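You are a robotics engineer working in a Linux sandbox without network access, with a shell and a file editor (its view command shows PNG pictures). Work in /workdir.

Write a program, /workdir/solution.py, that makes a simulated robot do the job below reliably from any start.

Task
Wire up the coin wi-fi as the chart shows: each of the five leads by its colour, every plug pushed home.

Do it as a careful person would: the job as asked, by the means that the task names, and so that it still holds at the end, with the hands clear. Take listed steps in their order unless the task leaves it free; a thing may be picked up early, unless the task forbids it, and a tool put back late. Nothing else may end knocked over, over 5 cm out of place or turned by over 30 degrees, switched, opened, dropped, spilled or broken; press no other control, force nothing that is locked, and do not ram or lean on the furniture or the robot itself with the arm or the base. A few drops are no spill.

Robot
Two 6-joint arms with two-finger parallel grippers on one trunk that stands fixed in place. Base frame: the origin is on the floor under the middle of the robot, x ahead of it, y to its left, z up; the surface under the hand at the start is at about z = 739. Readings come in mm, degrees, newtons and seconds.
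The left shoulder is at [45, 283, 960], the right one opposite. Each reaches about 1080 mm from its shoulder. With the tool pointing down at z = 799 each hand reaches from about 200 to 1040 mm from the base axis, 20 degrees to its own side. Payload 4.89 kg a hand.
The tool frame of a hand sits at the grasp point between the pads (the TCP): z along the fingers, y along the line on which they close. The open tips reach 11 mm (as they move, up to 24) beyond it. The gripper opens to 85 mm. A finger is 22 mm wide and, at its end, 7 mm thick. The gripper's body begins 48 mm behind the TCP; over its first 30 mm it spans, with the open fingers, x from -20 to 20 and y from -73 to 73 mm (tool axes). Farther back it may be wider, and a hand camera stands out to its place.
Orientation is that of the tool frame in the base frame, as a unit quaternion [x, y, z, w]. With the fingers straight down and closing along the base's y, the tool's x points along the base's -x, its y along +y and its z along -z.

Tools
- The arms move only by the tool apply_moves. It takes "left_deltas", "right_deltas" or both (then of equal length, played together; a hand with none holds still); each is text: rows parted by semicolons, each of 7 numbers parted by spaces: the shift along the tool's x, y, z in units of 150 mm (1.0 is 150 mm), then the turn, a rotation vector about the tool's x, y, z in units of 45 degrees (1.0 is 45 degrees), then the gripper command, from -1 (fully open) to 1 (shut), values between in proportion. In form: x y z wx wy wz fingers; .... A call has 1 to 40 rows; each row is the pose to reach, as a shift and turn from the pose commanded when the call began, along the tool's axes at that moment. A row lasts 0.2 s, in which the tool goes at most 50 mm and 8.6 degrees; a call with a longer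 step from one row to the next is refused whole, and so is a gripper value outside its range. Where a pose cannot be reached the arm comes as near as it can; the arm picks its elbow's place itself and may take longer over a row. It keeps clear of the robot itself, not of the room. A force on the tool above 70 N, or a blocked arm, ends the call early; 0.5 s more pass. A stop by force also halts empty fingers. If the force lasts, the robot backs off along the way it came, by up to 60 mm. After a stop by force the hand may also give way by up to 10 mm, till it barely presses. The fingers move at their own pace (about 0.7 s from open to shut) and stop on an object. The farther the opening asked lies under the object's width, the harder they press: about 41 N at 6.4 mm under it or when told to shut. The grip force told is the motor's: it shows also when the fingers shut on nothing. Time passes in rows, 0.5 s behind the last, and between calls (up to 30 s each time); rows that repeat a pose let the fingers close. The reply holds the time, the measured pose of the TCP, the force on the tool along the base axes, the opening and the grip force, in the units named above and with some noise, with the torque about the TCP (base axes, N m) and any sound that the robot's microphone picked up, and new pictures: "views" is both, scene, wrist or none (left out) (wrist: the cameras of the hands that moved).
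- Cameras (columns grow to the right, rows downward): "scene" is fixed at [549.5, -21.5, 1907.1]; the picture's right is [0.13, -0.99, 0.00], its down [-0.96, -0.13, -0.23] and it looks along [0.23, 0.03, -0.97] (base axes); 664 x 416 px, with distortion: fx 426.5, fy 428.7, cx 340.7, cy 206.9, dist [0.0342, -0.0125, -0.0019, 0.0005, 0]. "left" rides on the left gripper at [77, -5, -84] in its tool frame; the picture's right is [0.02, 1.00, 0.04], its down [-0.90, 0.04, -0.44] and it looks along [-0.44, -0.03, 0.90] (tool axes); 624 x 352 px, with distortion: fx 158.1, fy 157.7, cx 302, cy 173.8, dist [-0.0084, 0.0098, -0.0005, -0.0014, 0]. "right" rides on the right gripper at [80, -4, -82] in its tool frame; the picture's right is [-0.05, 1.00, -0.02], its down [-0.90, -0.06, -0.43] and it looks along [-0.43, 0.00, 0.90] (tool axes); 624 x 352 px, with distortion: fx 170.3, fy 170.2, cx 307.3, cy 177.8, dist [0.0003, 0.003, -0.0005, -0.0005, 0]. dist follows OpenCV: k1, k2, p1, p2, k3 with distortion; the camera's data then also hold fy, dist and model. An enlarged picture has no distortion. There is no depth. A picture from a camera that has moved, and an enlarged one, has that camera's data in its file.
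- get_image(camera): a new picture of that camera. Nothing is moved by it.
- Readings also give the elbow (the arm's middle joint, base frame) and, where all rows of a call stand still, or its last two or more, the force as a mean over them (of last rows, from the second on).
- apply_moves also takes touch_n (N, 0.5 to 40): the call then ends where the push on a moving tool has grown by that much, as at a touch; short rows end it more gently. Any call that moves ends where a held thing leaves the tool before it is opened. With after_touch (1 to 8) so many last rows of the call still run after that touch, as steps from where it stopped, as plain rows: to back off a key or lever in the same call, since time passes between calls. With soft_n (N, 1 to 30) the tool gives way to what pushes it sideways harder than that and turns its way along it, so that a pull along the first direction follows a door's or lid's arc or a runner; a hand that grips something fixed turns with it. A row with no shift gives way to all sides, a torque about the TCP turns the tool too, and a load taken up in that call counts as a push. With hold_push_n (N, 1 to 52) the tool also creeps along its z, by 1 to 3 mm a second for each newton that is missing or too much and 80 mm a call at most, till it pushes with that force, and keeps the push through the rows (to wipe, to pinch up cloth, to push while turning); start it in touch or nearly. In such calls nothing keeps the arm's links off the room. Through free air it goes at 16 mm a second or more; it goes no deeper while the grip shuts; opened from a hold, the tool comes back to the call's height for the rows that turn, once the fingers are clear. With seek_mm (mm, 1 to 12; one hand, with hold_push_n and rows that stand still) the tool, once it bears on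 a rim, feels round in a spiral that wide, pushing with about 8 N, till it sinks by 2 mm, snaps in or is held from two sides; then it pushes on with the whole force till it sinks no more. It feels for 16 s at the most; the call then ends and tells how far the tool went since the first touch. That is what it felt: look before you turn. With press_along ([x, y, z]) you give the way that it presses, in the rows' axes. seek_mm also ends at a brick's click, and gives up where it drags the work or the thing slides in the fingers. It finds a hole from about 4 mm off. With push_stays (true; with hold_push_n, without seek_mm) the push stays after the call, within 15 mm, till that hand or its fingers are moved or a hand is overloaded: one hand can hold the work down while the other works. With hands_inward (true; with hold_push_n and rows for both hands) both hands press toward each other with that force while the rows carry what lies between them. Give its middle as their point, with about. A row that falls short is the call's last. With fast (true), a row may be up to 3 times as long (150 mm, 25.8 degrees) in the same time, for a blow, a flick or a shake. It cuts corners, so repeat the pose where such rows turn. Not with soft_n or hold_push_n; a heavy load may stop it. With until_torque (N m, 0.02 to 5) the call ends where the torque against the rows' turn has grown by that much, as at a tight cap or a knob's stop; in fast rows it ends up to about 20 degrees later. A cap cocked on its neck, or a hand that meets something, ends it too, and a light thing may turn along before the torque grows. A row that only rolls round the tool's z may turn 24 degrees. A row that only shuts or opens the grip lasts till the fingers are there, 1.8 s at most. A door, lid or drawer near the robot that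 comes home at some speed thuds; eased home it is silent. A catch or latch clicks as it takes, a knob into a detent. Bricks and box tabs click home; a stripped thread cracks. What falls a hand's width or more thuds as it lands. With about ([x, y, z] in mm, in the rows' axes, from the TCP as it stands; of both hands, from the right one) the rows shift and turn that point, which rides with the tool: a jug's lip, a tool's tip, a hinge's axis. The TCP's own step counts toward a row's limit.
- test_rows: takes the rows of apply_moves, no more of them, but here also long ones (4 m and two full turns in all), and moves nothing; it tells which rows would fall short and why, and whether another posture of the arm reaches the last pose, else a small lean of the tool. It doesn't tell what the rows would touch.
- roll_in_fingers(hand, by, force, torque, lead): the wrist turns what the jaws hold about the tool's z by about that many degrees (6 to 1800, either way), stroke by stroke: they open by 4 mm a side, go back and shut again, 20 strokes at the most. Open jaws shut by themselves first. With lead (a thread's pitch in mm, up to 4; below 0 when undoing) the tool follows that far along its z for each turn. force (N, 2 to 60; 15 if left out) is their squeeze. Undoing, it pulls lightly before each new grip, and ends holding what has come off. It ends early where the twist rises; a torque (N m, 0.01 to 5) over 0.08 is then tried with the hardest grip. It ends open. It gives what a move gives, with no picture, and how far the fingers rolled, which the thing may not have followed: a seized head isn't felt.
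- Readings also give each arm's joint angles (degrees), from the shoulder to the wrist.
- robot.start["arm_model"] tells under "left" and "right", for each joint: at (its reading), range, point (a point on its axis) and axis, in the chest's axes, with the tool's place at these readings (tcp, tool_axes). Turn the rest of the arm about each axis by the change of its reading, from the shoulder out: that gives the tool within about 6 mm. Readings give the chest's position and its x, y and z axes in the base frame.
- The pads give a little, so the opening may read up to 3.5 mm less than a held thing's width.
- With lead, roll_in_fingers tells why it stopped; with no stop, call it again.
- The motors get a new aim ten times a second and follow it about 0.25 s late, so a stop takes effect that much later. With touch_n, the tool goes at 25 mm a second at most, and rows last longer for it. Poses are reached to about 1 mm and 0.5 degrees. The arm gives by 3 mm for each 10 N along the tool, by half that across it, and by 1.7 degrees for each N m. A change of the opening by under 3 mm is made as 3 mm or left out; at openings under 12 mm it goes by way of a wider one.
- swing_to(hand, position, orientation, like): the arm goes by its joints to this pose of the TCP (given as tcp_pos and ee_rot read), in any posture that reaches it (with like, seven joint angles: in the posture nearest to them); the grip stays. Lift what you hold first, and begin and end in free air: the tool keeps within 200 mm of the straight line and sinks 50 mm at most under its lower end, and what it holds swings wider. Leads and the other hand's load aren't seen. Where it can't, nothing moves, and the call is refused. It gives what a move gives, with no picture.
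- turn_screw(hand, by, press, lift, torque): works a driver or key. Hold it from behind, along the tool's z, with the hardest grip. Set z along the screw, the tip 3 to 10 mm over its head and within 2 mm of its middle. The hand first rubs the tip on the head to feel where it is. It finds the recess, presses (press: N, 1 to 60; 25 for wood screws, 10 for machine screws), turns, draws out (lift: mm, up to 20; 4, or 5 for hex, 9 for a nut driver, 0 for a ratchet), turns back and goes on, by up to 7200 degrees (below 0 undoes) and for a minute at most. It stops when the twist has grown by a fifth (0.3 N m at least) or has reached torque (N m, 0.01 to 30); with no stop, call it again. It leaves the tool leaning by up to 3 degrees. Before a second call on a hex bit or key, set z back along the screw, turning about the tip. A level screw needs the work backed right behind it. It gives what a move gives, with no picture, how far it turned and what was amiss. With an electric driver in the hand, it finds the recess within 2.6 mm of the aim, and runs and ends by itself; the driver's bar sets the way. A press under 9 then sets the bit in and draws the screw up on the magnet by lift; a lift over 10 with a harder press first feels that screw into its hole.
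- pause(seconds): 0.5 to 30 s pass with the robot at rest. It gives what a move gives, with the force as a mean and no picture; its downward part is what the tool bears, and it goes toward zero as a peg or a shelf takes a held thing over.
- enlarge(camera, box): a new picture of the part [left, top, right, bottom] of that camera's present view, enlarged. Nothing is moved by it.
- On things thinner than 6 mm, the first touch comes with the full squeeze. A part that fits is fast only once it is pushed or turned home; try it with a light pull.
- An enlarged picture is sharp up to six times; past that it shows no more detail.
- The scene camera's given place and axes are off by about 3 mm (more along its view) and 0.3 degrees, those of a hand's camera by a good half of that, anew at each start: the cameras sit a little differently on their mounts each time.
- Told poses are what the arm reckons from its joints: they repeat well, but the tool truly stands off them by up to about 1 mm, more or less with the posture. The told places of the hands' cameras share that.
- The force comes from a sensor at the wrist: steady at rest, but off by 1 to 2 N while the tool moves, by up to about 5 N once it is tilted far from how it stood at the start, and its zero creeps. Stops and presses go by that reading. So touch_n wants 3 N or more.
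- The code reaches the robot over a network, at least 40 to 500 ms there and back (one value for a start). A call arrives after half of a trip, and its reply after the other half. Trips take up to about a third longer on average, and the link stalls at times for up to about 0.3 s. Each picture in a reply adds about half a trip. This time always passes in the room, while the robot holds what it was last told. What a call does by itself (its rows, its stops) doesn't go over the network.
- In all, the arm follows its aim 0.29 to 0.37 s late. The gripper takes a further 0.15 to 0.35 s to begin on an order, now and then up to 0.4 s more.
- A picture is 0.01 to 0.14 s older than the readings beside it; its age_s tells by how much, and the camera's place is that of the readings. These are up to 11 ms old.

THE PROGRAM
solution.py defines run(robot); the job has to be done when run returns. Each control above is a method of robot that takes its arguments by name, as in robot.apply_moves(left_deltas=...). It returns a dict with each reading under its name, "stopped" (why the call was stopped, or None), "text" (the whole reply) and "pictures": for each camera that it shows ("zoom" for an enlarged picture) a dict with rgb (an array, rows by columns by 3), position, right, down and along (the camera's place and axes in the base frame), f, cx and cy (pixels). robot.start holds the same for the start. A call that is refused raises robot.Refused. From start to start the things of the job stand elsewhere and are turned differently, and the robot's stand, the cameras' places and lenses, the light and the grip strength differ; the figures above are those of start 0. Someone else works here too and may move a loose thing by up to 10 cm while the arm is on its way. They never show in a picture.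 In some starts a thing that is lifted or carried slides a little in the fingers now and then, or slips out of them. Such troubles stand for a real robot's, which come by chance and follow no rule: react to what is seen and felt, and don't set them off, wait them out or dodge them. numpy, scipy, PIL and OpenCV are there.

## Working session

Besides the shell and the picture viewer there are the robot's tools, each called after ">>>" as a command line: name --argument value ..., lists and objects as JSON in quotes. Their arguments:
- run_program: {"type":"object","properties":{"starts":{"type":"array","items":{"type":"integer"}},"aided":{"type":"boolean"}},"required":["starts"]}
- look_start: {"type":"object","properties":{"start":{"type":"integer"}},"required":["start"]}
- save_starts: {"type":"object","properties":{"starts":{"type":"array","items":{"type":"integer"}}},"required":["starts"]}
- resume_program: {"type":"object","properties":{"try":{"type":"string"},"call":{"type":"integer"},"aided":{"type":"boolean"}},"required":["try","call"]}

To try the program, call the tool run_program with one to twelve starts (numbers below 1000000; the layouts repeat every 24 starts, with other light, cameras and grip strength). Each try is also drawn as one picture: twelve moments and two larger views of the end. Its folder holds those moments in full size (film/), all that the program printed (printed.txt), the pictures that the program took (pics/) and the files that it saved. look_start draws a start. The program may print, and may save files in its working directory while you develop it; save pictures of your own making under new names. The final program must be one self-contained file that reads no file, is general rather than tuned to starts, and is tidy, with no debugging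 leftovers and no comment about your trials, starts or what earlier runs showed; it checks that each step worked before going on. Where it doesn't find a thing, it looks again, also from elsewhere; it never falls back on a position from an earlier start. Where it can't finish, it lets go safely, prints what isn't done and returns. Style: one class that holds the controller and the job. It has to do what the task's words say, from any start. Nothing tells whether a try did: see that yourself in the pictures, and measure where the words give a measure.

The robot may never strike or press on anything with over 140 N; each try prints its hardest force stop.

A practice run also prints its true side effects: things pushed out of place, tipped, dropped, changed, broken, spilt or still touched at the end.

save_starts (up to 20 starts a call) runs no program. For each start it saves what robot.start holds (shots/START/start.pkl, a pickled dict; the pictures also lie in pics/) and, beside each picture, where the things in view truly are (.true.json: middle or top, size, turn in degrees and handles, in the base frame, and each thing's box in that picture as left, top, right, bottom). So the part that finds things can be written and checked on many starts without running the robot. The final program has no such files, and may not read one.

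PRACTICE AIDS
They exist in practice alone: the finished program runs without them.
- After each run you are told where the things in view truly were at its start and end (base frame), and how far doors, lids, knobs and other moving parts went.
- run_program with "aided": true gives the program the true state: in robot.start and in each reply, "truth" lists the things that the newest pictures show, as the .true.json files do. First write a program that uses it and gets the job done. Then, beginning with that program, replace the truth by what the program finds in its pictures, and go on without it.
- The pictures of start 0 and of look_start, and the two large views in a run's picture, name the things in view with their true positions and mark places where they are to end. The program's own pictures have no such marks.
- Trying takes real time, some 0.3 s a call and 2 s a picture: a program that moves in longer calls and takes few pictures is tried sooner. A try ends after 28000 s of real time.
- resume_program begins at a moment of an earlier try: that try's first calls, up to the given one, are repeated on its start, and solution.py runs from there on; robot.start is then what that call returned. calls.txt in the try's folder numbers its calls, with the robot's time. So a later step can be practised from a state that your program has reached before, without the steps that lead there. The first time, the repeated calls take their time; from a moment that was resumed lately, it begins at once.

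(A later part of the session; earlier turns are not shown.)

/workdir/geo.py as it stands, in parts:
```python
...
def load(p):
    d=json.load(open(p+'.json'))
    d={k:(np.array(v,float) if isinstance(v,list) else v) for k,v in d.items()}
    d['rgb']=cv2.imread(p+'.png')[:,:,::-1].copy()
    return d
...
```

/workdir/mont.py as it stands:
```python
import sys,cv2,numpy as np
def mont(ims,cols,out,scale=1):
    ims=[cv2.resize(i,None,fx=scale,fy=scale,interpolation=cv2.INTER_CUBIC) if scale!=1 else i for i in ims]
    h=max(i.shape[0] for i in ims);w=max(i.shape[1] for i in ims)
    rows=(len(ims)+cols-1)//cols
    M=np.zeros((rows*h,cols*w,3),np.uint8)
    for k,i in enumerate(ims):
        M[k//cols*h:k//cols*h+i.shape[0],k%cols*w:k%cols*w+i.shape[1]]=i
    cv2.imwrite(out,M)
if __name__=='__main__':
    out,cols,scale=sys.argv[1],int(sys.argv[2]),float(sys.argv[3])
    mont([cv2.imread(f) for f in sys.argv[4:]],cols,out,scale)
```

>>> run_program --starts '[25,27,29,30,32,42]' --aided true

```text
start 25: the program ran to its end; ended at 688 s after 319 calls; force stops 0; side effects: none; picture: runs/010_start25/film.png
truly, at the start (base frame, mm): red lead middle [594.0, 431.0, 748.0]; red plug middle [700.0, 506.0, 751.0], turned -57.0 degrees; red plug middle [675.0, 402.0, 751.0], turned -51.0 degrees; yellow lead middle [663.0, 267.0, 748.0]; yellow plug middle [769.0, 327.0, 751.0], turned -84.0 degrees; yellow plug middle [763.0, 227.0, 751.0], turned -81.0 degrees; black lead middle [658.0, 87.0, 748.0]; black plug middle [740.0, 102.0, 751.0], turned -116.0 degrees; black plug middle [774.0, 60.0, 751.0], turned -86.0 degrees; orange lead middle [692.0, -60.0, 748.0]; orange plug middle [755.0, 34.0, 751.0], turned -52.0 degrees;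 orange plug middle [793.0, -33.0, 751.0], turned -62.0 degrees; green lead middle [667.0, -156.0, 749.0]; green plug middle [778.0, -183.0, 751.0], turned -107.0 degrees; green plug middle [729.0, -239.0, 751.0], turned -118.0 degrees
truly, at the end (base frame, mm): red lead middle [695.0, 330.0, 768.0]; red plug middle [778.0, 406.0, 790.0], turned -80.0 degrees; red plug middle [805.0, 274.0, 789.0], turned -80.0 degrees; yellow lead middle [742.0, 216.0, 774.0]; yellow plug middle [795.0, 358.0, 790.0], turned -78.0 degrees; yellow plug middle [843.0, 102.0, 789.0], turned -79.0 degrees; black lead middle [743.0, 122.0, 762.0]; black plug middle [815.0, 224.0, 787.0], turned -80.0 degrees; black plug middle [851.0, 53.0, 789.0], turned -78.0 degrees; orange lead middle [776.0, 33.0, 768.0]; orange plug middle [826.0, 174.0, 788.0], turned -76.0 degrees; orange plug middle [877.0, -74.0, 788.0], turned -79.0 degrees; green lead middle [779.0, -73.0, 768.0]; green plug middle [865.0, 4.0, 790.0], turned -78.0 degrees; green plug middle [889.0, -123.0, 790.0], turned -79.0 degrees
plugged 10 setbacks 1

start 27: the program ran to its end; ended at 776 s after 341 calls; force stops 0; side effects: none; picture: runs/010_start27/film.png
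truly, at the start (base frame, mm): red lead middle [706.0, 258.0, 739.0]; red plug middle [781.0, 357.0, 742.0], turned -62.0 degrees; red plug middle [818.0, 237.0, 742.0], turned -69.0 degrees; yellow lead middle [728.0, 67.0, 739.0]; yellow plug middle [816.0, 148.0, 742.0], turned -69.0 degrees; yellow plug middle [843.0, 13.0, 742.0], turned -95.0 degrees; black lead middle [741.0, 19.0, 740.0]; black plug middle [841.0, 107.0, 742.0], turned -66.0 degrees; black plug middle [839.0, -33.0, 742.0], turned -82.0 degrees; orange lead middle [710.0, -194.0, 739.0]; orange plug middle [811.0, -155.0, 742.0], turned -104.0 degrees; orange plug middle [802.0, -281.0, 742.0], turned -89.0 degrees; green lead middle [627.0, -179.0, 740.0]; green plug middle [731.0, -154.0, 742.0], turned -99.0 degrees; green plug middle [724.0, -182.0, 742.0], turned -65.0 degrees
truly, at the end (base frame, mm): red lead middle [808.0, 237.0, 759.0]; red plug middle [914.0, 289.0, 781.0], turned -97.0 degrees; red plug middle [894.0, 156.0, 781.0], turned -99.0 degrees; yellow lead middle [813.0, 119.0, 764.0]; yellow plug middle [906.0, 239.0, 781.0], turned -96.0 degrees; yellow plug middle [874.0, -18.0, 781.0], turned -98.0 degrees; black lead middle [785.0, 30.0, 759.0]; black plug middle [888.0, 106.0, 782.0], turned -97.0 degrees; black plug middle [866.0, -67.0, 780.0], turned -99.0 degrees; orange lead middle [790.0, -63.0, 763.0]; orange plug middle [882.0, 55.0, 781.0], turned -94.0 degrees; orange plug middle [855.0, -197.0, 781.0], turned -99.0 degrees; green lead middle [760.0, -169.0, 760.0]; green plug middle [865.0, -119.0, 781.0], turned -97.0 degrees; green plug middle [847.0, -247.0, 781.0], turned -97.0 degrees
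plugged 10 setbacks 0

start 29: the program ran to its end; ended at 722 s after 353 calls; force stops 0; side effects: none; picture: runs/010_start29/film.png
truly, at the start (base frame, mm): red lead middle [640.0, 87.0, 748.0]; red plug middle [717.0, 85.0, 751.0], turned -157.0 degrees; red plug middle [709.0, -37.0, 751.0], turned -142.0 degrees; yellow lead middle [694.0, -74.0, 750.0]; yellow plug middle [787.0, -50.0, 751.0], turned -120.0 degrees; yellow plug middle [800.0, -147.0, 751.0], turned -106.0 degrees; black lead middle [628.0, -202.0, 749.0]; black plug middle [742.0, -162.0, 751.0], turned -100.0 degrees; black plug middle [715.0, -280.0, 751.0], turned -109.0 degrees; orange lead middle [651.0, -278.0, 751.0]; orange plug middle [771.0, -310.0, 751.0], turned -99.0 degrees; orange plug middle [695.0, -358.0, 751.0], turned -138.0 degrees; green lead middle [626.0, -481.0, 748.0]; green plug middle [706.0, -402.0, 751.0], turned -73.0 degrees; green plug middle [747.0, -521.0, 751.0], turned -98.0 degrees
truly, at the end (base frame, mm): red lead middle [762.0, 39.0, 769.0]; red plug middle [868.0, 90.0, 790.0], turned -99.0 degrees; red plug middle [848.0, -44.0, 790.0], turned -99.0 degrees; yellow lead middle [742.0, -63.0, 759.0]; yellow plug middle [860.0, 39.0, 790.0], turned -93.0 degrees; yellow plug middle [785.0, -205.0, 751.0], turned -132.0 degrees; black lead middle [740.0, -179.0, 770.0]; black plug middle [845.0, -94.0, 790.0], turned -97.0 degrees; black plug middle [818.0, -267.0, 791.0], turned -96.0 degrees; orange lead middle [720.0, -302.0, 769.0]; orange plug middle [796.0, -395.0, 790.0], turned -99.0 degrees; orange plug middle [685.0, -373.0, 751.0], turned 178.0 degrees; green lead middle [703.0, -370.0, 767.0]; green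 plug middle [810.0, -317.0, 790.0], turned -96.0 degrees; green plug middle [794.0, -445.0, 790.0], turned -99.0 degrees
plugged 10 setbacks 2

start 30: the program ran to its end; ended at 707 s after 298 calls; force stops 0; side effects: none; picture: runs/010_start30/film.png
truly, at the start (base frame, mm): red lead middle [598.0, 140.0, 749.0]; red plug middle [712.0, 175.0, 751.0], turned -90.0 degrees; red plug middle [686.0, 115.0, 752.0], turned -70.0 degrees; yellow lead middle [671.0, 87.0, 748.0]; yellow plug middle [760.0, 184.0, 751.0], turned -57.0 degrees; yellow plug middle [770.0, 76.0, 751.0], turned -64.0 degrees; black lead middle [699.0, -18.0, 748.0]; black plug middle [820.0, 26.0, 751.0], turned -85.0 degrees; black plug middle [781.0, -63.0, 751.0], turned -84.0 degrees; orange lead middle [765.0, -213.0, 748.0]; orange plug middle [852.0, -131.0, 751.0], turned -71.0 degrees; orange plug middle [877.0, -277.0, 751.0], turned -101.0 degrees; green lead middle [728.0, -306.0, 748.0]; green plug middle [880.0, -309.0, 751.0], turned -99.0 degrees; green plug middle [749.0, -393.0, 751.0], turned -117.0 degrees
truly, at the end (base frame, mm): red lead middle [735.0, 138.0, 770.0]; red plug middle [819.0, 224.0, 790.0], turned -80.0 degrees; red plug middle [839.0, 90.0, 790.0], turned -81.0 degrees; yellow lead middle [769.0, 34.0, 774.0]; yellow plug middle [827.0, 173.0, 790.0], turned -76.0 degrees; yellow plug middle [869.0, -81.0, 790.0], turned -83.0 degrees; black lead middle [722.0, 5.0, 757.0]; black plug middle [848.0, 41.0, 789.0], turned -81.0 degrees; black plug middle [787.0, -69.0, 751.0], turned -99.0 degrees; orange lead middle [801.0, -146.0, 769.0]; orange plug middle [856.0, -9.0, 791.0], turned -80.0 degrees; orange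 plug middle [896.0, -259.0, 791.0], turned -83.0 degrees; green lead middle [800.0, -261.0, 769.0]; green plug middle [889.0, -180.0, 790.0], turned -81.0 degrees; green plug middle [906.0, -309.0, 790.0], turned -82.0 degrees
plugged 9 setbacks 2

start 32: the program ran to its end; ended at 994 s after 504 calls; force stops 0; side effects: none; picture: runs/010_start32/film.png
truly, at the start (base frame, mm): red lead middle [758.0, 151.0, 736.0]; red plug middle [836.0, 205.0, 739.0], turned -102.0 degrees; red plug middle [878.0, 121.0, 739.0], turned -81.0 degrees; yellow lead middle [715.0, 34.0, 736.0]; yellow plug middle [813.0, 26.0, 739.0], turned -153.0 degrees; yellow plug middle [753.0, -102.0, 739.0], turned -152.0 degrees; black lead middle [623.0, -210.0, 738.0]; black plug middle [735.0, -167.0, 739.0], turned -114.0 degrees; black plug middle [705.0, -302.0, 740.0], turned -107.0 degrees; orange lead middle [684.0, -276.0, 736.0]; orange plug middle [796.0, -270.0, 739.0], turned -92.0 degrees; orange plug middle [768.0, -328.0, 739.0], turned -88.0 degrees; green lead middle [549.0, -408.0, 736.0]; green plug middle [651.0, -363.0, 739.0], turned -84.0 degrees; green plug middle [655.0, -461.0, 739.0], turned -93.0 degrees
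truly, at the end (base frame, mm): red lead middle [787.0, 15.0, 757.0]; red plug middle [896.0, 62.0, 778.0], turned -102.0 degrees; red plug middle [868.0, -70.0, 779.0], turned -103.0 degrees; yellow lead middle [722.0, -148.0, 750.0]; yellow plug middle [792.0, -22.0, 739.0], turned -69.0 degrees; yellow plug middle [833.0, -242.0, 779.0], turned -101.0 degrees; black lead middle [720.0, -163.0, 750.0]; black plug middle [862.0, -120.0, 779.0], turned -101.0 degrees; black plug middle [736.0, -294.0, 740.0], turned -129.0 degrees; orange lead middle [681.0, -344.0, 748.0]; orange plug middle [742.0, -223.0, 740.0], turned -31.0 degrees; orange plug middle [794.0, -417.0, 778.0], turned -104.0 degrees; green lead middle [704.0, -382.0, 756.0]; green plug middle [814.0, -340.0, 779.0], turned -103.0 degrees; green plug middle [786.0, -467.0, 778.0], turned -102.0 degrees
plugged 8 setbacks 15

start 42: the program ran to its end; ended at 720 s after 305 calls; force stops 0; side effects: none; picture: runs/010_start42/film.png
truly, at the start (base frame, mm): red lead middle [815.0, 36.0, 742.0]; red plug middle [951.0, 30.0, 745.0], turned -105.0 degrees; red plug middle [859.0, -37.0, 745.0], turned -92.0 degrees; yellow lead middle [622.0, -178.0, 742.0]; yellow plug middle [732.0, -159.0, 745.0], turned -105.0 degrees; yellow plug middle [714.0, -251.0, 745.0], turned -105.0 degrees; black lead middle [684.0, -334.0, 742.0]; black plug middle [814.0, -290.0, 745.0], turned -89.0 degrees; black plug middle [730.0, -455.0, 745.0], turned -137.0 degrees; orange lead middle [607.0, -453.0, 743.0]; orange plug middle [687.0, -375.0, 746.0], turned -88.0 degrees; orange plug middle [723.0, -530.0, 745.0], turned -97.0 degrees; green lead middle [538.0, -410.0,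 743.0]; green plug middle [665.0, -440.0, 746.0], turned -125.0 degrees; green plug middle [551.0, -529.0, 745.0], turned -146.0 degrees
truly, at the end (base frame, mm): red lead middle [771.0, -81.0, 763.0]; red plug middle [881.0, -42.0, 785.0], turned -103.0 degrees; red plug middle [849.0, -173.0, 785.0], turned -103.0 degrees; yellow lead middle [762.0, -199.0, 772.0]; yellow plug middle [869.0, -92.0, 785.0], turned -100.0 degrees; yellow plug middle [809.0, -343.0, 784.0], turned -104.0 degrees; black lead middle [728.0, -293.0, 760.0]; black plug middle [837.0, -222.0, 784.0], turned -103.0 degrees; black plug middle [799.0, -392.0, 785.0], turned -104.0 degrees; orange lead middle [715.0, -377.0, 762.0]; orange plug middle [822.0, -272.0, 779.0], turned -104.0 degrees; orange plug middle [763.0, -516.0, 785.0], turned -106.0 degrees; green lead middle [672.0, -480.0, 764.0]; green plug middle [784.0, -440.0, 785.0], turned -103.0 degrees; green plug middle [754.0, -566.0, 784.0], turned -105.0 degrees
plugged 10 setbacks 0
```

```bash
cd /workdir && sed -n 1,95p runs/010_start42/log.txt | cut -c1-190
```

```text
#1 l t=4 p=[350.8, 449.9, 1050.7] ypr=[0.0, 0.2, -0.2] F=[0.6, -0.4, -0.5] w=85.2  
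#2 r t=5 p=[350.1, -450.2, 1049.0] ypr=[-0.0, 0.2, 0.1] F=[-0.4, -0.9, 0.6] w=85.2  
> locate_row [] 
  #4 l t=11 p=[-88.4, 342.0, 148.8] ypr=[-0.1, 29.0, 0.2] F=[0.7, -0.3, -0.2] w=85.2  
  #5 zoom left measure_sockets
  #6 l t=14 p=[-88.6, 182.2, 149.0] ypr=[-0.1, 29.0, 0.2] F=[1.1, -0.7, -0.1] w=85.2  
  #7 zoom left measure_sockets
  #8 l t=15 p=[-98.4, 182.1, 167.4] ypr=[-0.1, 29.0, 0.2] F=[0.6, -0.6, 0.2] w=85.2  
  #9 l t=20 p=[-643.3, 708.6, 310.1] ypr=[13.5, 0.3, -0.2] F=[0.4, -0.5, 0.1] w=85.2  
  #10 r t=24 p=[-82.5, -153.7, 147.3] ypr=[0.2, 28.9, -0.0] F=[0.5, -1.7, 0.7] w=85.2  
  #11 zoom right measure_sockets
  #12 r t=26 p=[-82.7, 1.4, 147.5] ypr=[0.2, 28.9, -0.0] F=[0.6, -1.2, 0.1] w=85.2  
  #13 zoom right measure_sockets
  #14 r t=29 p=[-82.4, 175.9, 147.1] ypr=[0.2, 28.9, -0.0] F=[-0.1, -0.5, 0.8] w=85.2  
  #15 zoom right measure_sockets
  #16 r t=31 p=[-93.6, 176.2, 167.1] ypr=[0.2, 28.9, -0.0] F=[0.8, -1.1, 0.8] w=85.2  
  #17 r t=34 p=[-436.5, -166.1, 309.2] ypr=[13.3, 0.5, 0.0] F=[0.5, -0.6, 0.7] w=85.2  
< locate_row True
> survey [] {'by_hand': False}
  #18 zoom scene survey
  #19 zoom scene survey
  #20 zoom scene survey
  #21 zoom scene survey
< survey r225(-32,367,10,0.94) r360(40,452,0,0.98) o-130(-44,-144,10,0.99) o125(-117,-1,20,0.96) y50(-122,120,0,1.00) y310(-128,214,0,0.99) g-180(-214,-198,-40,0.96) g-50(-123,-80,-20,0.95) 
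> fetch [{colour=black place=[-56.4, -80.8, 6.0] yaw=-30.00 pitch=0.00 roll=0.00 score=0.72 socket=0 doubt=0.00}] 
  > look_closely [right, {colour=black place=[-56.4, -80.8, 6.0] yaw=-30.00 pitch=0.00 roll=0.00 score=0.72 socket=0 doubt=0.00}] 
    #22 r t=44 p=[-82.5, -64.1, 242.6] ypr=[-30.1, 0.0, -0.1] F=[0.5, -0.5, 1.2] w=85.2  
    #23 zoom right look_closely
  < look_closely [{colour=black place=[-53.1, -85.3, 6.0] yaw=-33.05 pitch=0.00 roll=-0.00 score=0.82 socket=0}, <v>]
  > pinch [right, [-74.2, -71.6, 26.7], M, 30.00] 
    #24 r t=47 p=[-115.2, -44.9, 147.3] ypr=[-32.9, 21.8, 0.0] F=[0.9, -1.0, -0.1] w=30.4  
    #25 r t=49 p=[-95.6, -57.6, 91.7] ypr=[-32.9, 21.8, 0.0] F=[0.9, -0.7, 0.2] w=30.4  
    #26 r t=52 p=[-77.2, -69.9, 35.8] ypr=[-32.9, 21.8, 0.0] F=[0.2, -0.9, -0.2] w=30.4  
    #27 r t=55 p=[-74.4, -71.2, 27.2] ypr=[-32.9, 21.8, 0.0] F=[0.8, -0.2, -0.2] w=30.4  row 10 (right hand): TOUCH
    #28 r t=56 p=[-74.4, -71.1, 28.2] ypr=[-32.9, 21.8, 0.0] F=[0.9, -0.7, -0.4] w=30.4  
    #29 r t=58 p=[-74.4, -71.1, 28.3] ypr=[-32.9, 21.8, 0.0] F=[0.8, -0.6, -0.1] w=12.1  
  < pinch 12.10
  #30 r t=62 p=[-96.4, -56.7, 93.3] ypr=[-32.9, 21.8, 0.0] F=[1.1, -0.6, -1.2] w=12.1  
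  #31 r t=65 p=[-100.6, 0.4, 102.0] ypr=[-0.2, 0.3, 0.2] F=[0.7, -1.0, 0.3] w=12.1  
  > check_hold [right, {colour=black place=[-53.1, -85.3, 6.0] yaw=-33.05 pitch=0.00 roll=-0.00 score=0.82 socket=0}, {front=[-15.5, -0.0, 30.1] tilt=22}] 
    #32 zoom right check_hold
  < check_hold {front=[-15.5, -0.0, 30.1] tilt=22}
  > push_home [right, {colour=black place=[-53.1, -85.3, 6.0] yaw=-33.05 pitch=0.00 roll=-0.00 score=0.82 socket=0}, {front=[-15.5, -0.0, 30.1] tilt=22}] 
    #33 r t=69 p=[-50.0, 0.5, 88.7] ypr=[-0.2, 22.0, -0.2] F=[0.5, -0.5, 1.2] w=12.1  
    #34 r t=71 p=[-40.0, 0.1, 66.9] ypr=[-0.2, 22.0, -0.2] F=[1.2, -0.5, 1.1] w=12.1  
    #35 r t=72 p=[-40.1, 0.2, 68.0] ypr=[-0.2, 22.0, -0.2] F=[1.0, -0.7, 1.1] w=12.1  
    #36 r t=83 p=[-28.0, -3.0, 68.4] ypr=[0.2, 21.5, 1.0] F=[1.3, 1.0, 1.1] w=12.1  row 3 (right hand): it sank and bears again, or is held from two sides
    #37 r t=85 p=[-27.8, -2.7, 68.5] ypr=[0.2, 21.1, 0.9] F=[-5.6, -0.3, 2.3] w=12.1  
    #38 r t=86 p=[-26.8, -2.4, 68.5] ypr=[0.2, 21.0, 0.9] F=[-9.5, 0.4, 1.9] w=11.6  
    #39 r t=88 p=[-24.3, -2.5, 68.6] ypr=[0.3, 20.9, 0.9] F=[-10.9, 1.3, 1.6] w=11.6 snap 
    #40 r t=89 p=[-24.2, -2.5, 68.6] ypr=[0.3, 20.8, 0.9] F=[-14.8, 0.9, 2.1] w=11.6  
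    #41 r t=90 p=[-24.3, -2.4, 68.5] ypr=[0.2, 20.9, 0.9] F=[-9.3, -0.6, 1.2] w=11.6  
  < push_home True
  #42 r t=92 p=[-24.3, -2.4, 68.6] ypr=[0.2, 20.9, 0.9] F=[0.8, -0.6, 0.1] w=23.6  
  #43 r t=94 p=[-60.9, -3.8, 163.2] ypr=[0.2, 21.2, 0.9] F=[0.4, -0.4, 0.4] w=23.6  
< fetch True
> survey [] {'by_hand': False}
  #44 r t=98 p=[-436.9, -163.9, 311.5] ypr=[13.7, 0.2, 0.1] F=[0.3, -0.5, 1.3] w=23.6  
  #45 zoom scene survey
  #46 zoom scene survey
  #47 zoom scene survey
  #48 zoom scene survey
< survey r225(-32,367,10,0.94) r360(40,452,0,0.98) o-130(-44,-144,10,0.99) o125(-126,44,50,0.97) y50(-122,120,0,1.00) y310(-128,214,0,0.99) g-180(-214,-198,-40,0.97) g-50(-126,-82,-30,0.90) 
> fetch [{colour=black place=[-15.7, 109.0, 6.0] yaw=10.00 pitch=0.00 roll=0.00 score=0.61 socket=175 doubt=0.00}] 
  > look_closely [right, {colour=black place=[-15.7, 109.0, 6.0] yaw=10.00 pitch=0.00 roll=0.00 score=0.61 socket=175 doubt=0.00}] 
    #49 r t=107 p=[-46.1, 105.2, 242.4] ypr=[9.8, -0.2, -0.2] F=[0.3, -0.8, 0.7] w=23.6  
    #50 zoom right look_closely
  < look_closely [{colour=black place=[-12.7, 103.4, 6.0] yaw=6.75 pitch=0.01 roll=0.00 score=0.82 socket=175}, <v>]
  > pinch [right, [-36.1, 100.6, 26.5], M, 30.00] 
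    #51 r t=110 p=[-75.5, 96.4, 149.7] ypr=[6.7, 17.9, -0.0] F=[1.5, -0.9, 1.0] w=30.4  
    #52 r t=111 p=[-57.5, 98.3, 93.0] ypr=[6.7, 17.8, -0.0] F=[-0.0, -1.6, 0.4] w=30.4  
    #53 r t=115 p=[-38.5, 100.8, 35.3] ypr=[6.7, 17.8, -0.0] F=[0.8, -0.8, 1.2] w=30.4  
    #54 r t=118 p=[-35.9, 100.8, 26.9] ypr=[6.7, 17.9, -0.0] F=[0.1, -0.4, 1.6] w=30.4  row 10 (right hand): TOUCH
    #55 r t=119 p=[-36.2, 100.8, 28.3] ypr=[6.7, 17.8, -0.0] F=[0.3, -0.3, 0.9] w=30.4  
    #56 r t=121 p=[-36.2, 100.9, 28.3] ypr=[6.7, 17.8, -0.0] F=[0.6, -0.5, 0.9] w=12.1  
  < pinch 12.10
  #57 r t=125 p=[-58.0, 98.4, 95.2] ypr=[6.7, 17.8, -0.0] F=[-0.0, 0.1, 0.8] w=12.1  
  #58 r t=129 p=[-101.4, 175.1, 100.3] ypr=[0.0, 0.2, -0.1] F=[-0.3, -1.6, -0.4] w=12.1  
  > check_hold [right, {colour=black place=[-12.7, 103.4, 6.0] yaw=6.75 pitch=0.01 roll=0.00 score=0.82 socket=175}, {front=[-15.7, -0.0, 28.4] tilt=18}] 
    #59 zoom right check_hold
  < check_hold {front=[-15.7, -0.0, 28.4] tilt=18}
  > push_home [right, {colour=black place=[-12.7, 103.4, 6.0] yaw=6.75 pitch=0.01 roll=0.00 score=0.82 socket=175}, {front=[-15.7, -0.0, 28.4] tilt=18}] 
    #60 r t=133 p=[-49.2, 174.9, 89.8] ypr=[0.2, 18.3, -0.1] F=[0.2, -1.6, -0.3] w=12.1  
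    #61 r t=135 p=[-38.4, 174.4, 67.5] ypr=[0.1, 18.3, -0.2] F=[0.2, -0.7, 0.8] w=12.1  
    #62 r t=136 p=[-38.3, 175.7, 66.5] ypr=[0.2, 18.3, -0.2] F=[-0.3, -0.8, 0.7] w=12.1  
    #63 r t=154 p=[-25.9, 172.9, 66.8] ypr=[0.3, 17.9, 0.6] F=[-1.9, 4.9, -2.8] w=11.6  
    #64 r t=156 p=[-25.8, 172.9, 67.0] ypr=[0.5, 17.6, 0.6] F=[-8.4, 4.2, -1.7] w=11.6  
    #65 r t=157 p=[-25.2, 172.9, 67.3] ypr=[0.4, 17.4, 0.6] F=[-14.2, 2.7, 0.7] w=11.6  
    #66 r t=159 p=[-25.4, 172.8, 67.1] ypr=[0.3, 17.8, 0.6] F=[-6.3, 3.5, -1.0] w=11.6  
  < push_home True
  #67 r t=161 p=[-25.3, 172.9, 67.2] ypr=[0.4, 17.8, 0.7] F=[1.0, -1.5, 0.9] w=23.6  
  #68 r t=163 p=[-56.7, 169.8, 166.6] ypr=[-0.0, 18.3, 0.5] F=[-0.3, -0.9, -0.1] w=23.6  
< fetch True
> survey [] {'by_hand': False}
  #69 r t=166 p=[-439.1, -163.8, 311.9] ypr=[13.6, 0.7, -0.3] F=[0.4, -1.1, 0.5] w=23.6  
```

View /workdir/runs/010_start42/film.png

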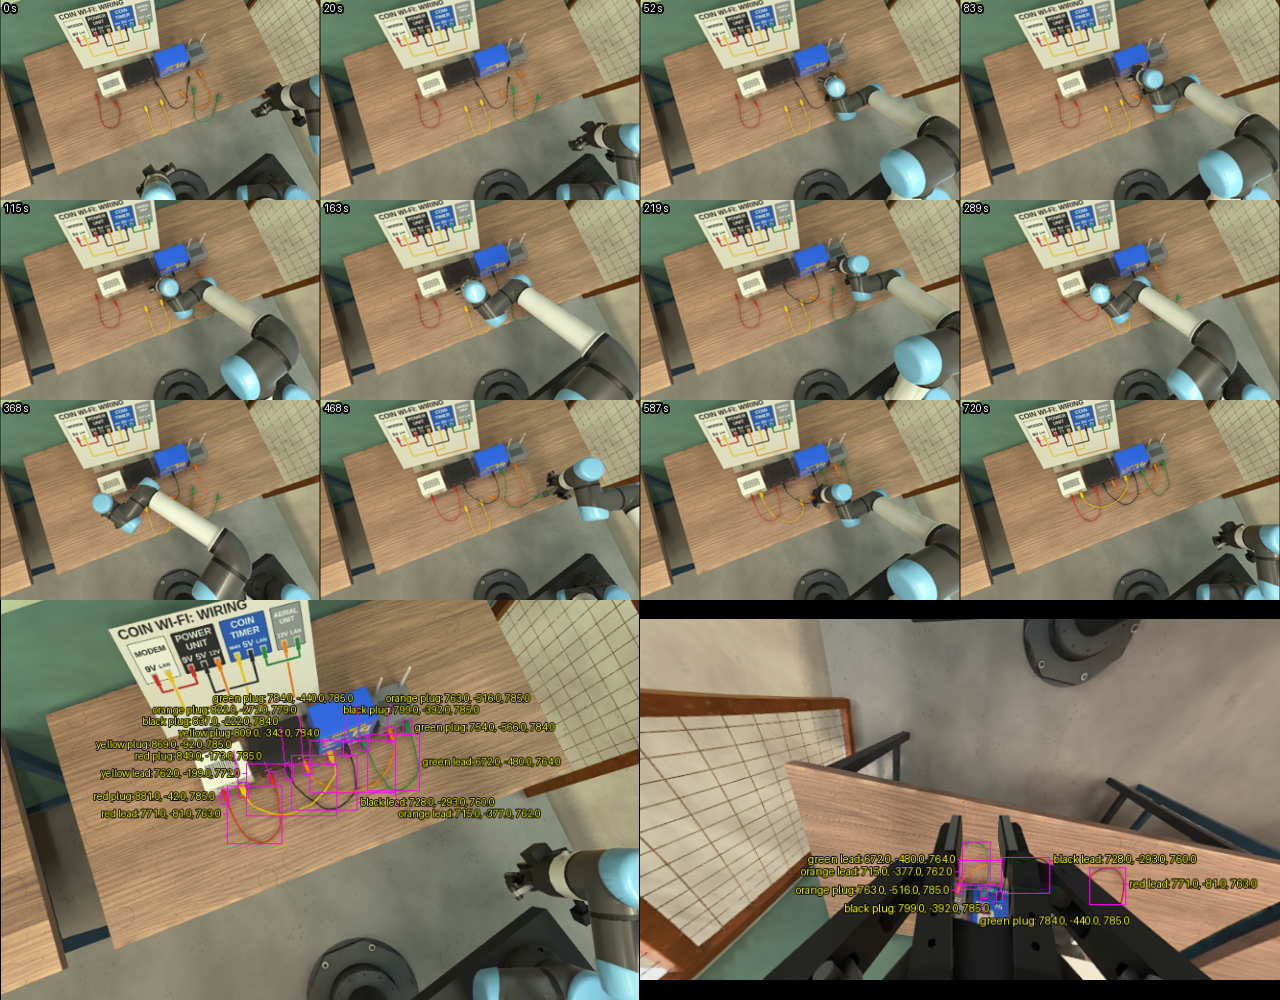

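```bash
cd /workdir && cat > summ.py <<'E'
import sys,re,glob
for d in sys.argv[1:]:
    print('==',d)
    L=open(d+'/log.txt').read().split('\n');out=None;ctx=[]
    for l in L:
        t=l.strip()
        if t.startswith('> '): ctx.append(t.split()[1])
        if t.startswith('> fetch'):
            m=re.search(r'colour=(\w+) place=\[(.*?), (.*?), .*?yaw=(\S+).*socket=(\S+)',t);out=f'{m[1][0]}{m[5]} ({float(m[2]):.0f},{float(m[3]):.0f},{float(m[4]):.0f})';first=True
        if t.startswith('#') and out is not None:
            if first: out=t.split()[0]+' '+out;first=False
            m=re.search(r'p=\[(.*?), (.*?), (.*?)\] ypr=\[(.*?), (.*?), (.*?)\] F=\[(.*?), (.*?), (.*?)\] w=(\S+)(.*)',t)
            if m:
                if ctx[-1]=='push_home':
                    rest=m[11]
                    if 'row' in rest and 'TOUCH' not in rest: out+=f' seek[{m[1]},{float(m[2])-y0:.1f},{float(m[3])-z0:.1f} {rest.split(":")[-1][:14].strip()}]';seek=True
                    elif seek: out+=f' {-float(m[7]):.0f}'
                    else: y0,z0=float(m[2]),float(m[3])
                    if 'snap' in rest: out+=f'*({m[1]})'
                    if 'TOUCH' in rest: out+=' TOUCH'
                elif 'TOUCH' in m[11] and ctx[-1] not in('pinch','put_down'): out+=f' TOUCH@{ctx[-1]}'
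                elif m[11].strip() and 'TOUCH' not in m[11]: out+=' !'+m[11].strip()[:50]
        if t.startswith('> push_home'): seek=False;m=re.search(r'tilt=([\d.]+)',t);out+=f' {t.split()[2][1]} t{float(m[1]):.0f}'
        if t.startswith('> tow') or t.startswith('> put_down') or t.startswith('> roll') or t.startswith('> press_on'): out=(out or '')+' '+t.split()[1].upper()
        if t.startswith('< pinch'): out+=' w'+t.split()[2][:4]
        if t.startswith('< look_closely [None'): out+=' NOTSEEN'
        if t.startswith('< check_hold None'): out+=' NOHOLD'
        if t.startswith('< fetch'): print(out,'' if 'True' in t else 'FAIL');out=None
        if t.startswith('> survey') and 'True' in t: print('  by hand')
        if t.startswith('< inspect') or t.startswith('Traceback') or 'Error' in t: print(t[:200])
        if t.startswith('< '): ctx.pop()
E
python summ.py runs/010_start{25,29,30,32}
```

```text
== runs/010_start25
#23 y310 (-31,289,-10) w15.2 l t18 seek[-30.0,2.4,0.7 it sank and b] 7 14 19 16*(-25.2) 19 9 
#51 o-130 (-79,-61,20) TOW w2.80 
#69 b175 (-104,67,-40) w12.0 l t18 
#94 o125 (-118,-6,-10) w12.0 l t18 seek[-29.6,4.7,-0.4 it sank and b] 8 12 6 
#119 b0 (-77,23,-30) w12.0 l t22 seek[-29.1,2.2,-0.7 it sank and b] 7 12 6 
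#144 r225 (-106,391,30) w12.0 l t18 seek[-29.2,3.9,0.9 it sank and b] 6 12 6 
#169 r360 (-69,479,60) w12.0 l t18 seek[-29.2,3.9,1.5 it sank and b] 6 11 6 
#194 o-130 (-134,-89,-80) w12.0 r t18 
#219 g-50 (-137,-201,-20) wNone FAIL
#231 y50 (-52,193,-10) TOW w14.8 
#249 y50 (-129,183,-40) w14.8 l t22 seek[-32.4,2.2,0.8 it sank and b] 6 11 6 
#274 g-50 (-137,-201,-20) w15.2 r t22 seek[-30.8,-0.4,0.6 it sank and b] 7 13 7 
#299 g-180 (-187,-252,-80) w14.8 r t18 seek[-31.7,0.6,0.4 it sank and b] 10 12 7 
== runs/010_start29
#23 b175 (-95,98,0) w11.9 r t18 seek[-23.5,-1.8,-0.6 it sank and b] 7 12 12*(-19.9) 16 8 
#50 y50 (-42,118,-10) w15.2 r t22 seek[-28.7,-0.9,1.9 it sank and b] 8 14 8 
#75 y310 (-78,271,10) w14.9 l t18 seek[-31.2,1.4,1.5 it sank and b] 7 14 7 
#100 r360 (-164,325,-60) w11.9 l t18 
#125 o125 (-49,-48,-20) w11.9 r t18 
#150 g-50 (-98,-142,20) w14.9 r t22 seek[-25.7,-1.4,0.8 it sank and b] 8 14 7 
#175 g-180 (-58,-231,-40) w14.9 r t18 seek[-24.7,-0.4,0.4 it sank and b] 10 9 4 
#200 b0 (-158,-2,-70) TOW w3.30 
#218 o-130 (-2,134,0) NOTSEEN FAIL
#225 o-130 (-2,134,0) NOTSEEN FAIL
#232 o-130 (-2,134,0) TOW w2.30 TOUCH@tow 
#248 o-130 (-10,136,10) TOW w2.00 TOUCH@tow 
#265 o-130 (-65,112,10) w11.9 r t18 seek[-25.9,-1.6,-0.5 it sank and b] 7 13 7 
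#290 b0 (-62,-37,-30) w11.6 r t22 seek[-24.8,-2.0,0.0 it sank and b] 7 10 4 
#315 r225 (-151,205,-50) TOW w2.60 
#333 r225 (-213,223,-50) w11.6 r t18 
== runs/010_start30
#23 g-50 (-24,-177,-20) w15.2 r t22 seek[-29.6,1.5,0.0 it sank and b] 7 11 16 15*(-24.2) 21 10 
#51 o-130 (-19,-144,-20) w12.1 r t18 
#76 b175 (-28,168,0) w12.1 l t18 seek[-25.8,1.9,-0.2 it sank and b] 7 13 6 
#101 y310 (-66,335,20) w14.8 l t18 seek[-29.1,2.5,0.8 it sank and b] 11 13 8 
#126 b0 (-76,78,-10) w0.00 FAIL
#140 o125 (-22,12,10) w12.1 r t22 
#165 y50 (-56,218,0) w15.2 r t22 seek[-31.7,2.4,0.0 it sank and b] 8 9 5 
#190 r360 (-110,336,10) w12.1 l t18 seek[-26.0,2.3,-0.3 it sank and b] 7 14 8 
#215 g-180 (-168,-243,-70) w14.8 r t18 seek[-34.1,2.9,0.0 it sank and b] 11 11 0 
#239 r225 (-80,188,-30) TOW w2.00 
#257 r225 (-223,213,-70) w12.1 l t18 seek[-29.2,3.8,-0.3 it sank and b] 6 13 6 
#282 b0 (-76,73,-20) NOTSEEN FAIL
  by hand
== runs/010_start32
#24 b175 (-112,104,-10) w12.0 r t18 seek[-25.0,-0.3,1.9 it sank and b] 6 14 10*(-21.3) 14 6 
#51 r225 (-31,420,20) w12.0 l t18 
#76 r360 (-99,479,50) w11.7 l t18 
#101 b0 (-113,-36,-40) w11.7 r t22 
#126 g-180 (-133,-194,10) w15.1 r t18 seek[-29.1,1.6,1.6 it sank and b] 6 12 6 
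#151 o125 (-34,20,10) TOW w11.7 
#169 o-130 (-50,-42,0) w12.0 r t18 seek[-26.9,2.2,0.4 it sank and b] 6 13 6 
#194 g-50 (-142,-61,60) w15.1 r t22 seek[-27.0,1.9,0.7 it sank and b] 10 12 7 
  by hand
#228 o125 (-6,-136,0) NOTSEEN FAIL
  by hand
#245 y50 (-116,160,-50) w15.1 r t22 seek[-28.5,0.5,1.4 it sank and b] 6 12 6 
  by hand
#280 o125 (-6,-136,0) NOTSEEN FAIL
  by hand
#297 o125 (-6,-136,0) NOTSEEN FAIL
  by hand
#314 o125 (-6,-136,0) NOTSEEN FAIL
  by hand
#331 o125 (-6,-136,0) NOTSEEN FAIL
  by hand
#348 o125 (-6,-136,0) NOTSEEN FAIL
  by hand
#365 o125 (-5,-136,0) NOTSEEN FAIL
  by hand
#382 o125 (-6,-136,0) NOTSEEN FAIL
  by hand
#399 o125 (-6,-136,0) NOTSEEN FAIL
  by hand
#416 o125 (-6,-136,0) NOTSEEN FAIL
  by hand
#433 o125 (-6,-136,0) NOTSEEN FAIL
  by hand
#450 o125 (-5,-136,0) NOTSEEN FAIL
  by hand
#467 o125 (-6,-136,0) NOTSEEN FAIL
  by hand
#484 o125 (-6,-136,0) NOTSEEN FAIL
  by hand
#501 o125 (-6,-136,0) NOTSEEN FAIL
```

```bash
cd /workdir && cat > logs.py <<'E'
import pickle,glob,cv2,numpy as np
from mont import mont
np.set_printoptions(suppress=True,precision=1,linewidth=220)
def entries(pat,tag=None):
    for f in sorted(glob.glob(f'/workdir/runs/{pat}/log.pkl')):
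        d=pickle.load(open(f,'rb'))
        for e in d['log']:
            if tag is None or e['tag']==tag:
                e['view'].rgb=cv2.imdecode(e['view'].rgb,1);e['run']=f.split('/')[-2];yield e
PAL=np.array([[255,0,0],[255,140,0],[255,255,0],[0,200,0],[80,80,255]],np.float32)
def paint(leads): return np.clip(np.tensordot(np.array(leads),PAL,(0,0)),0,255).astype(np.uint8)
E
python - <<'E'
from logs import *
E=list(entries('010_*','check_hold'));print(len(E))
E.sort(key=lambda e:e['plug'].colour)
ims=[np.ascontiguousarray(e['view'].rgb[20:330,212:412,::-1]) for e in E]
mont(ims,12,'v/a.png',0.75)
E
```

```text
57
```

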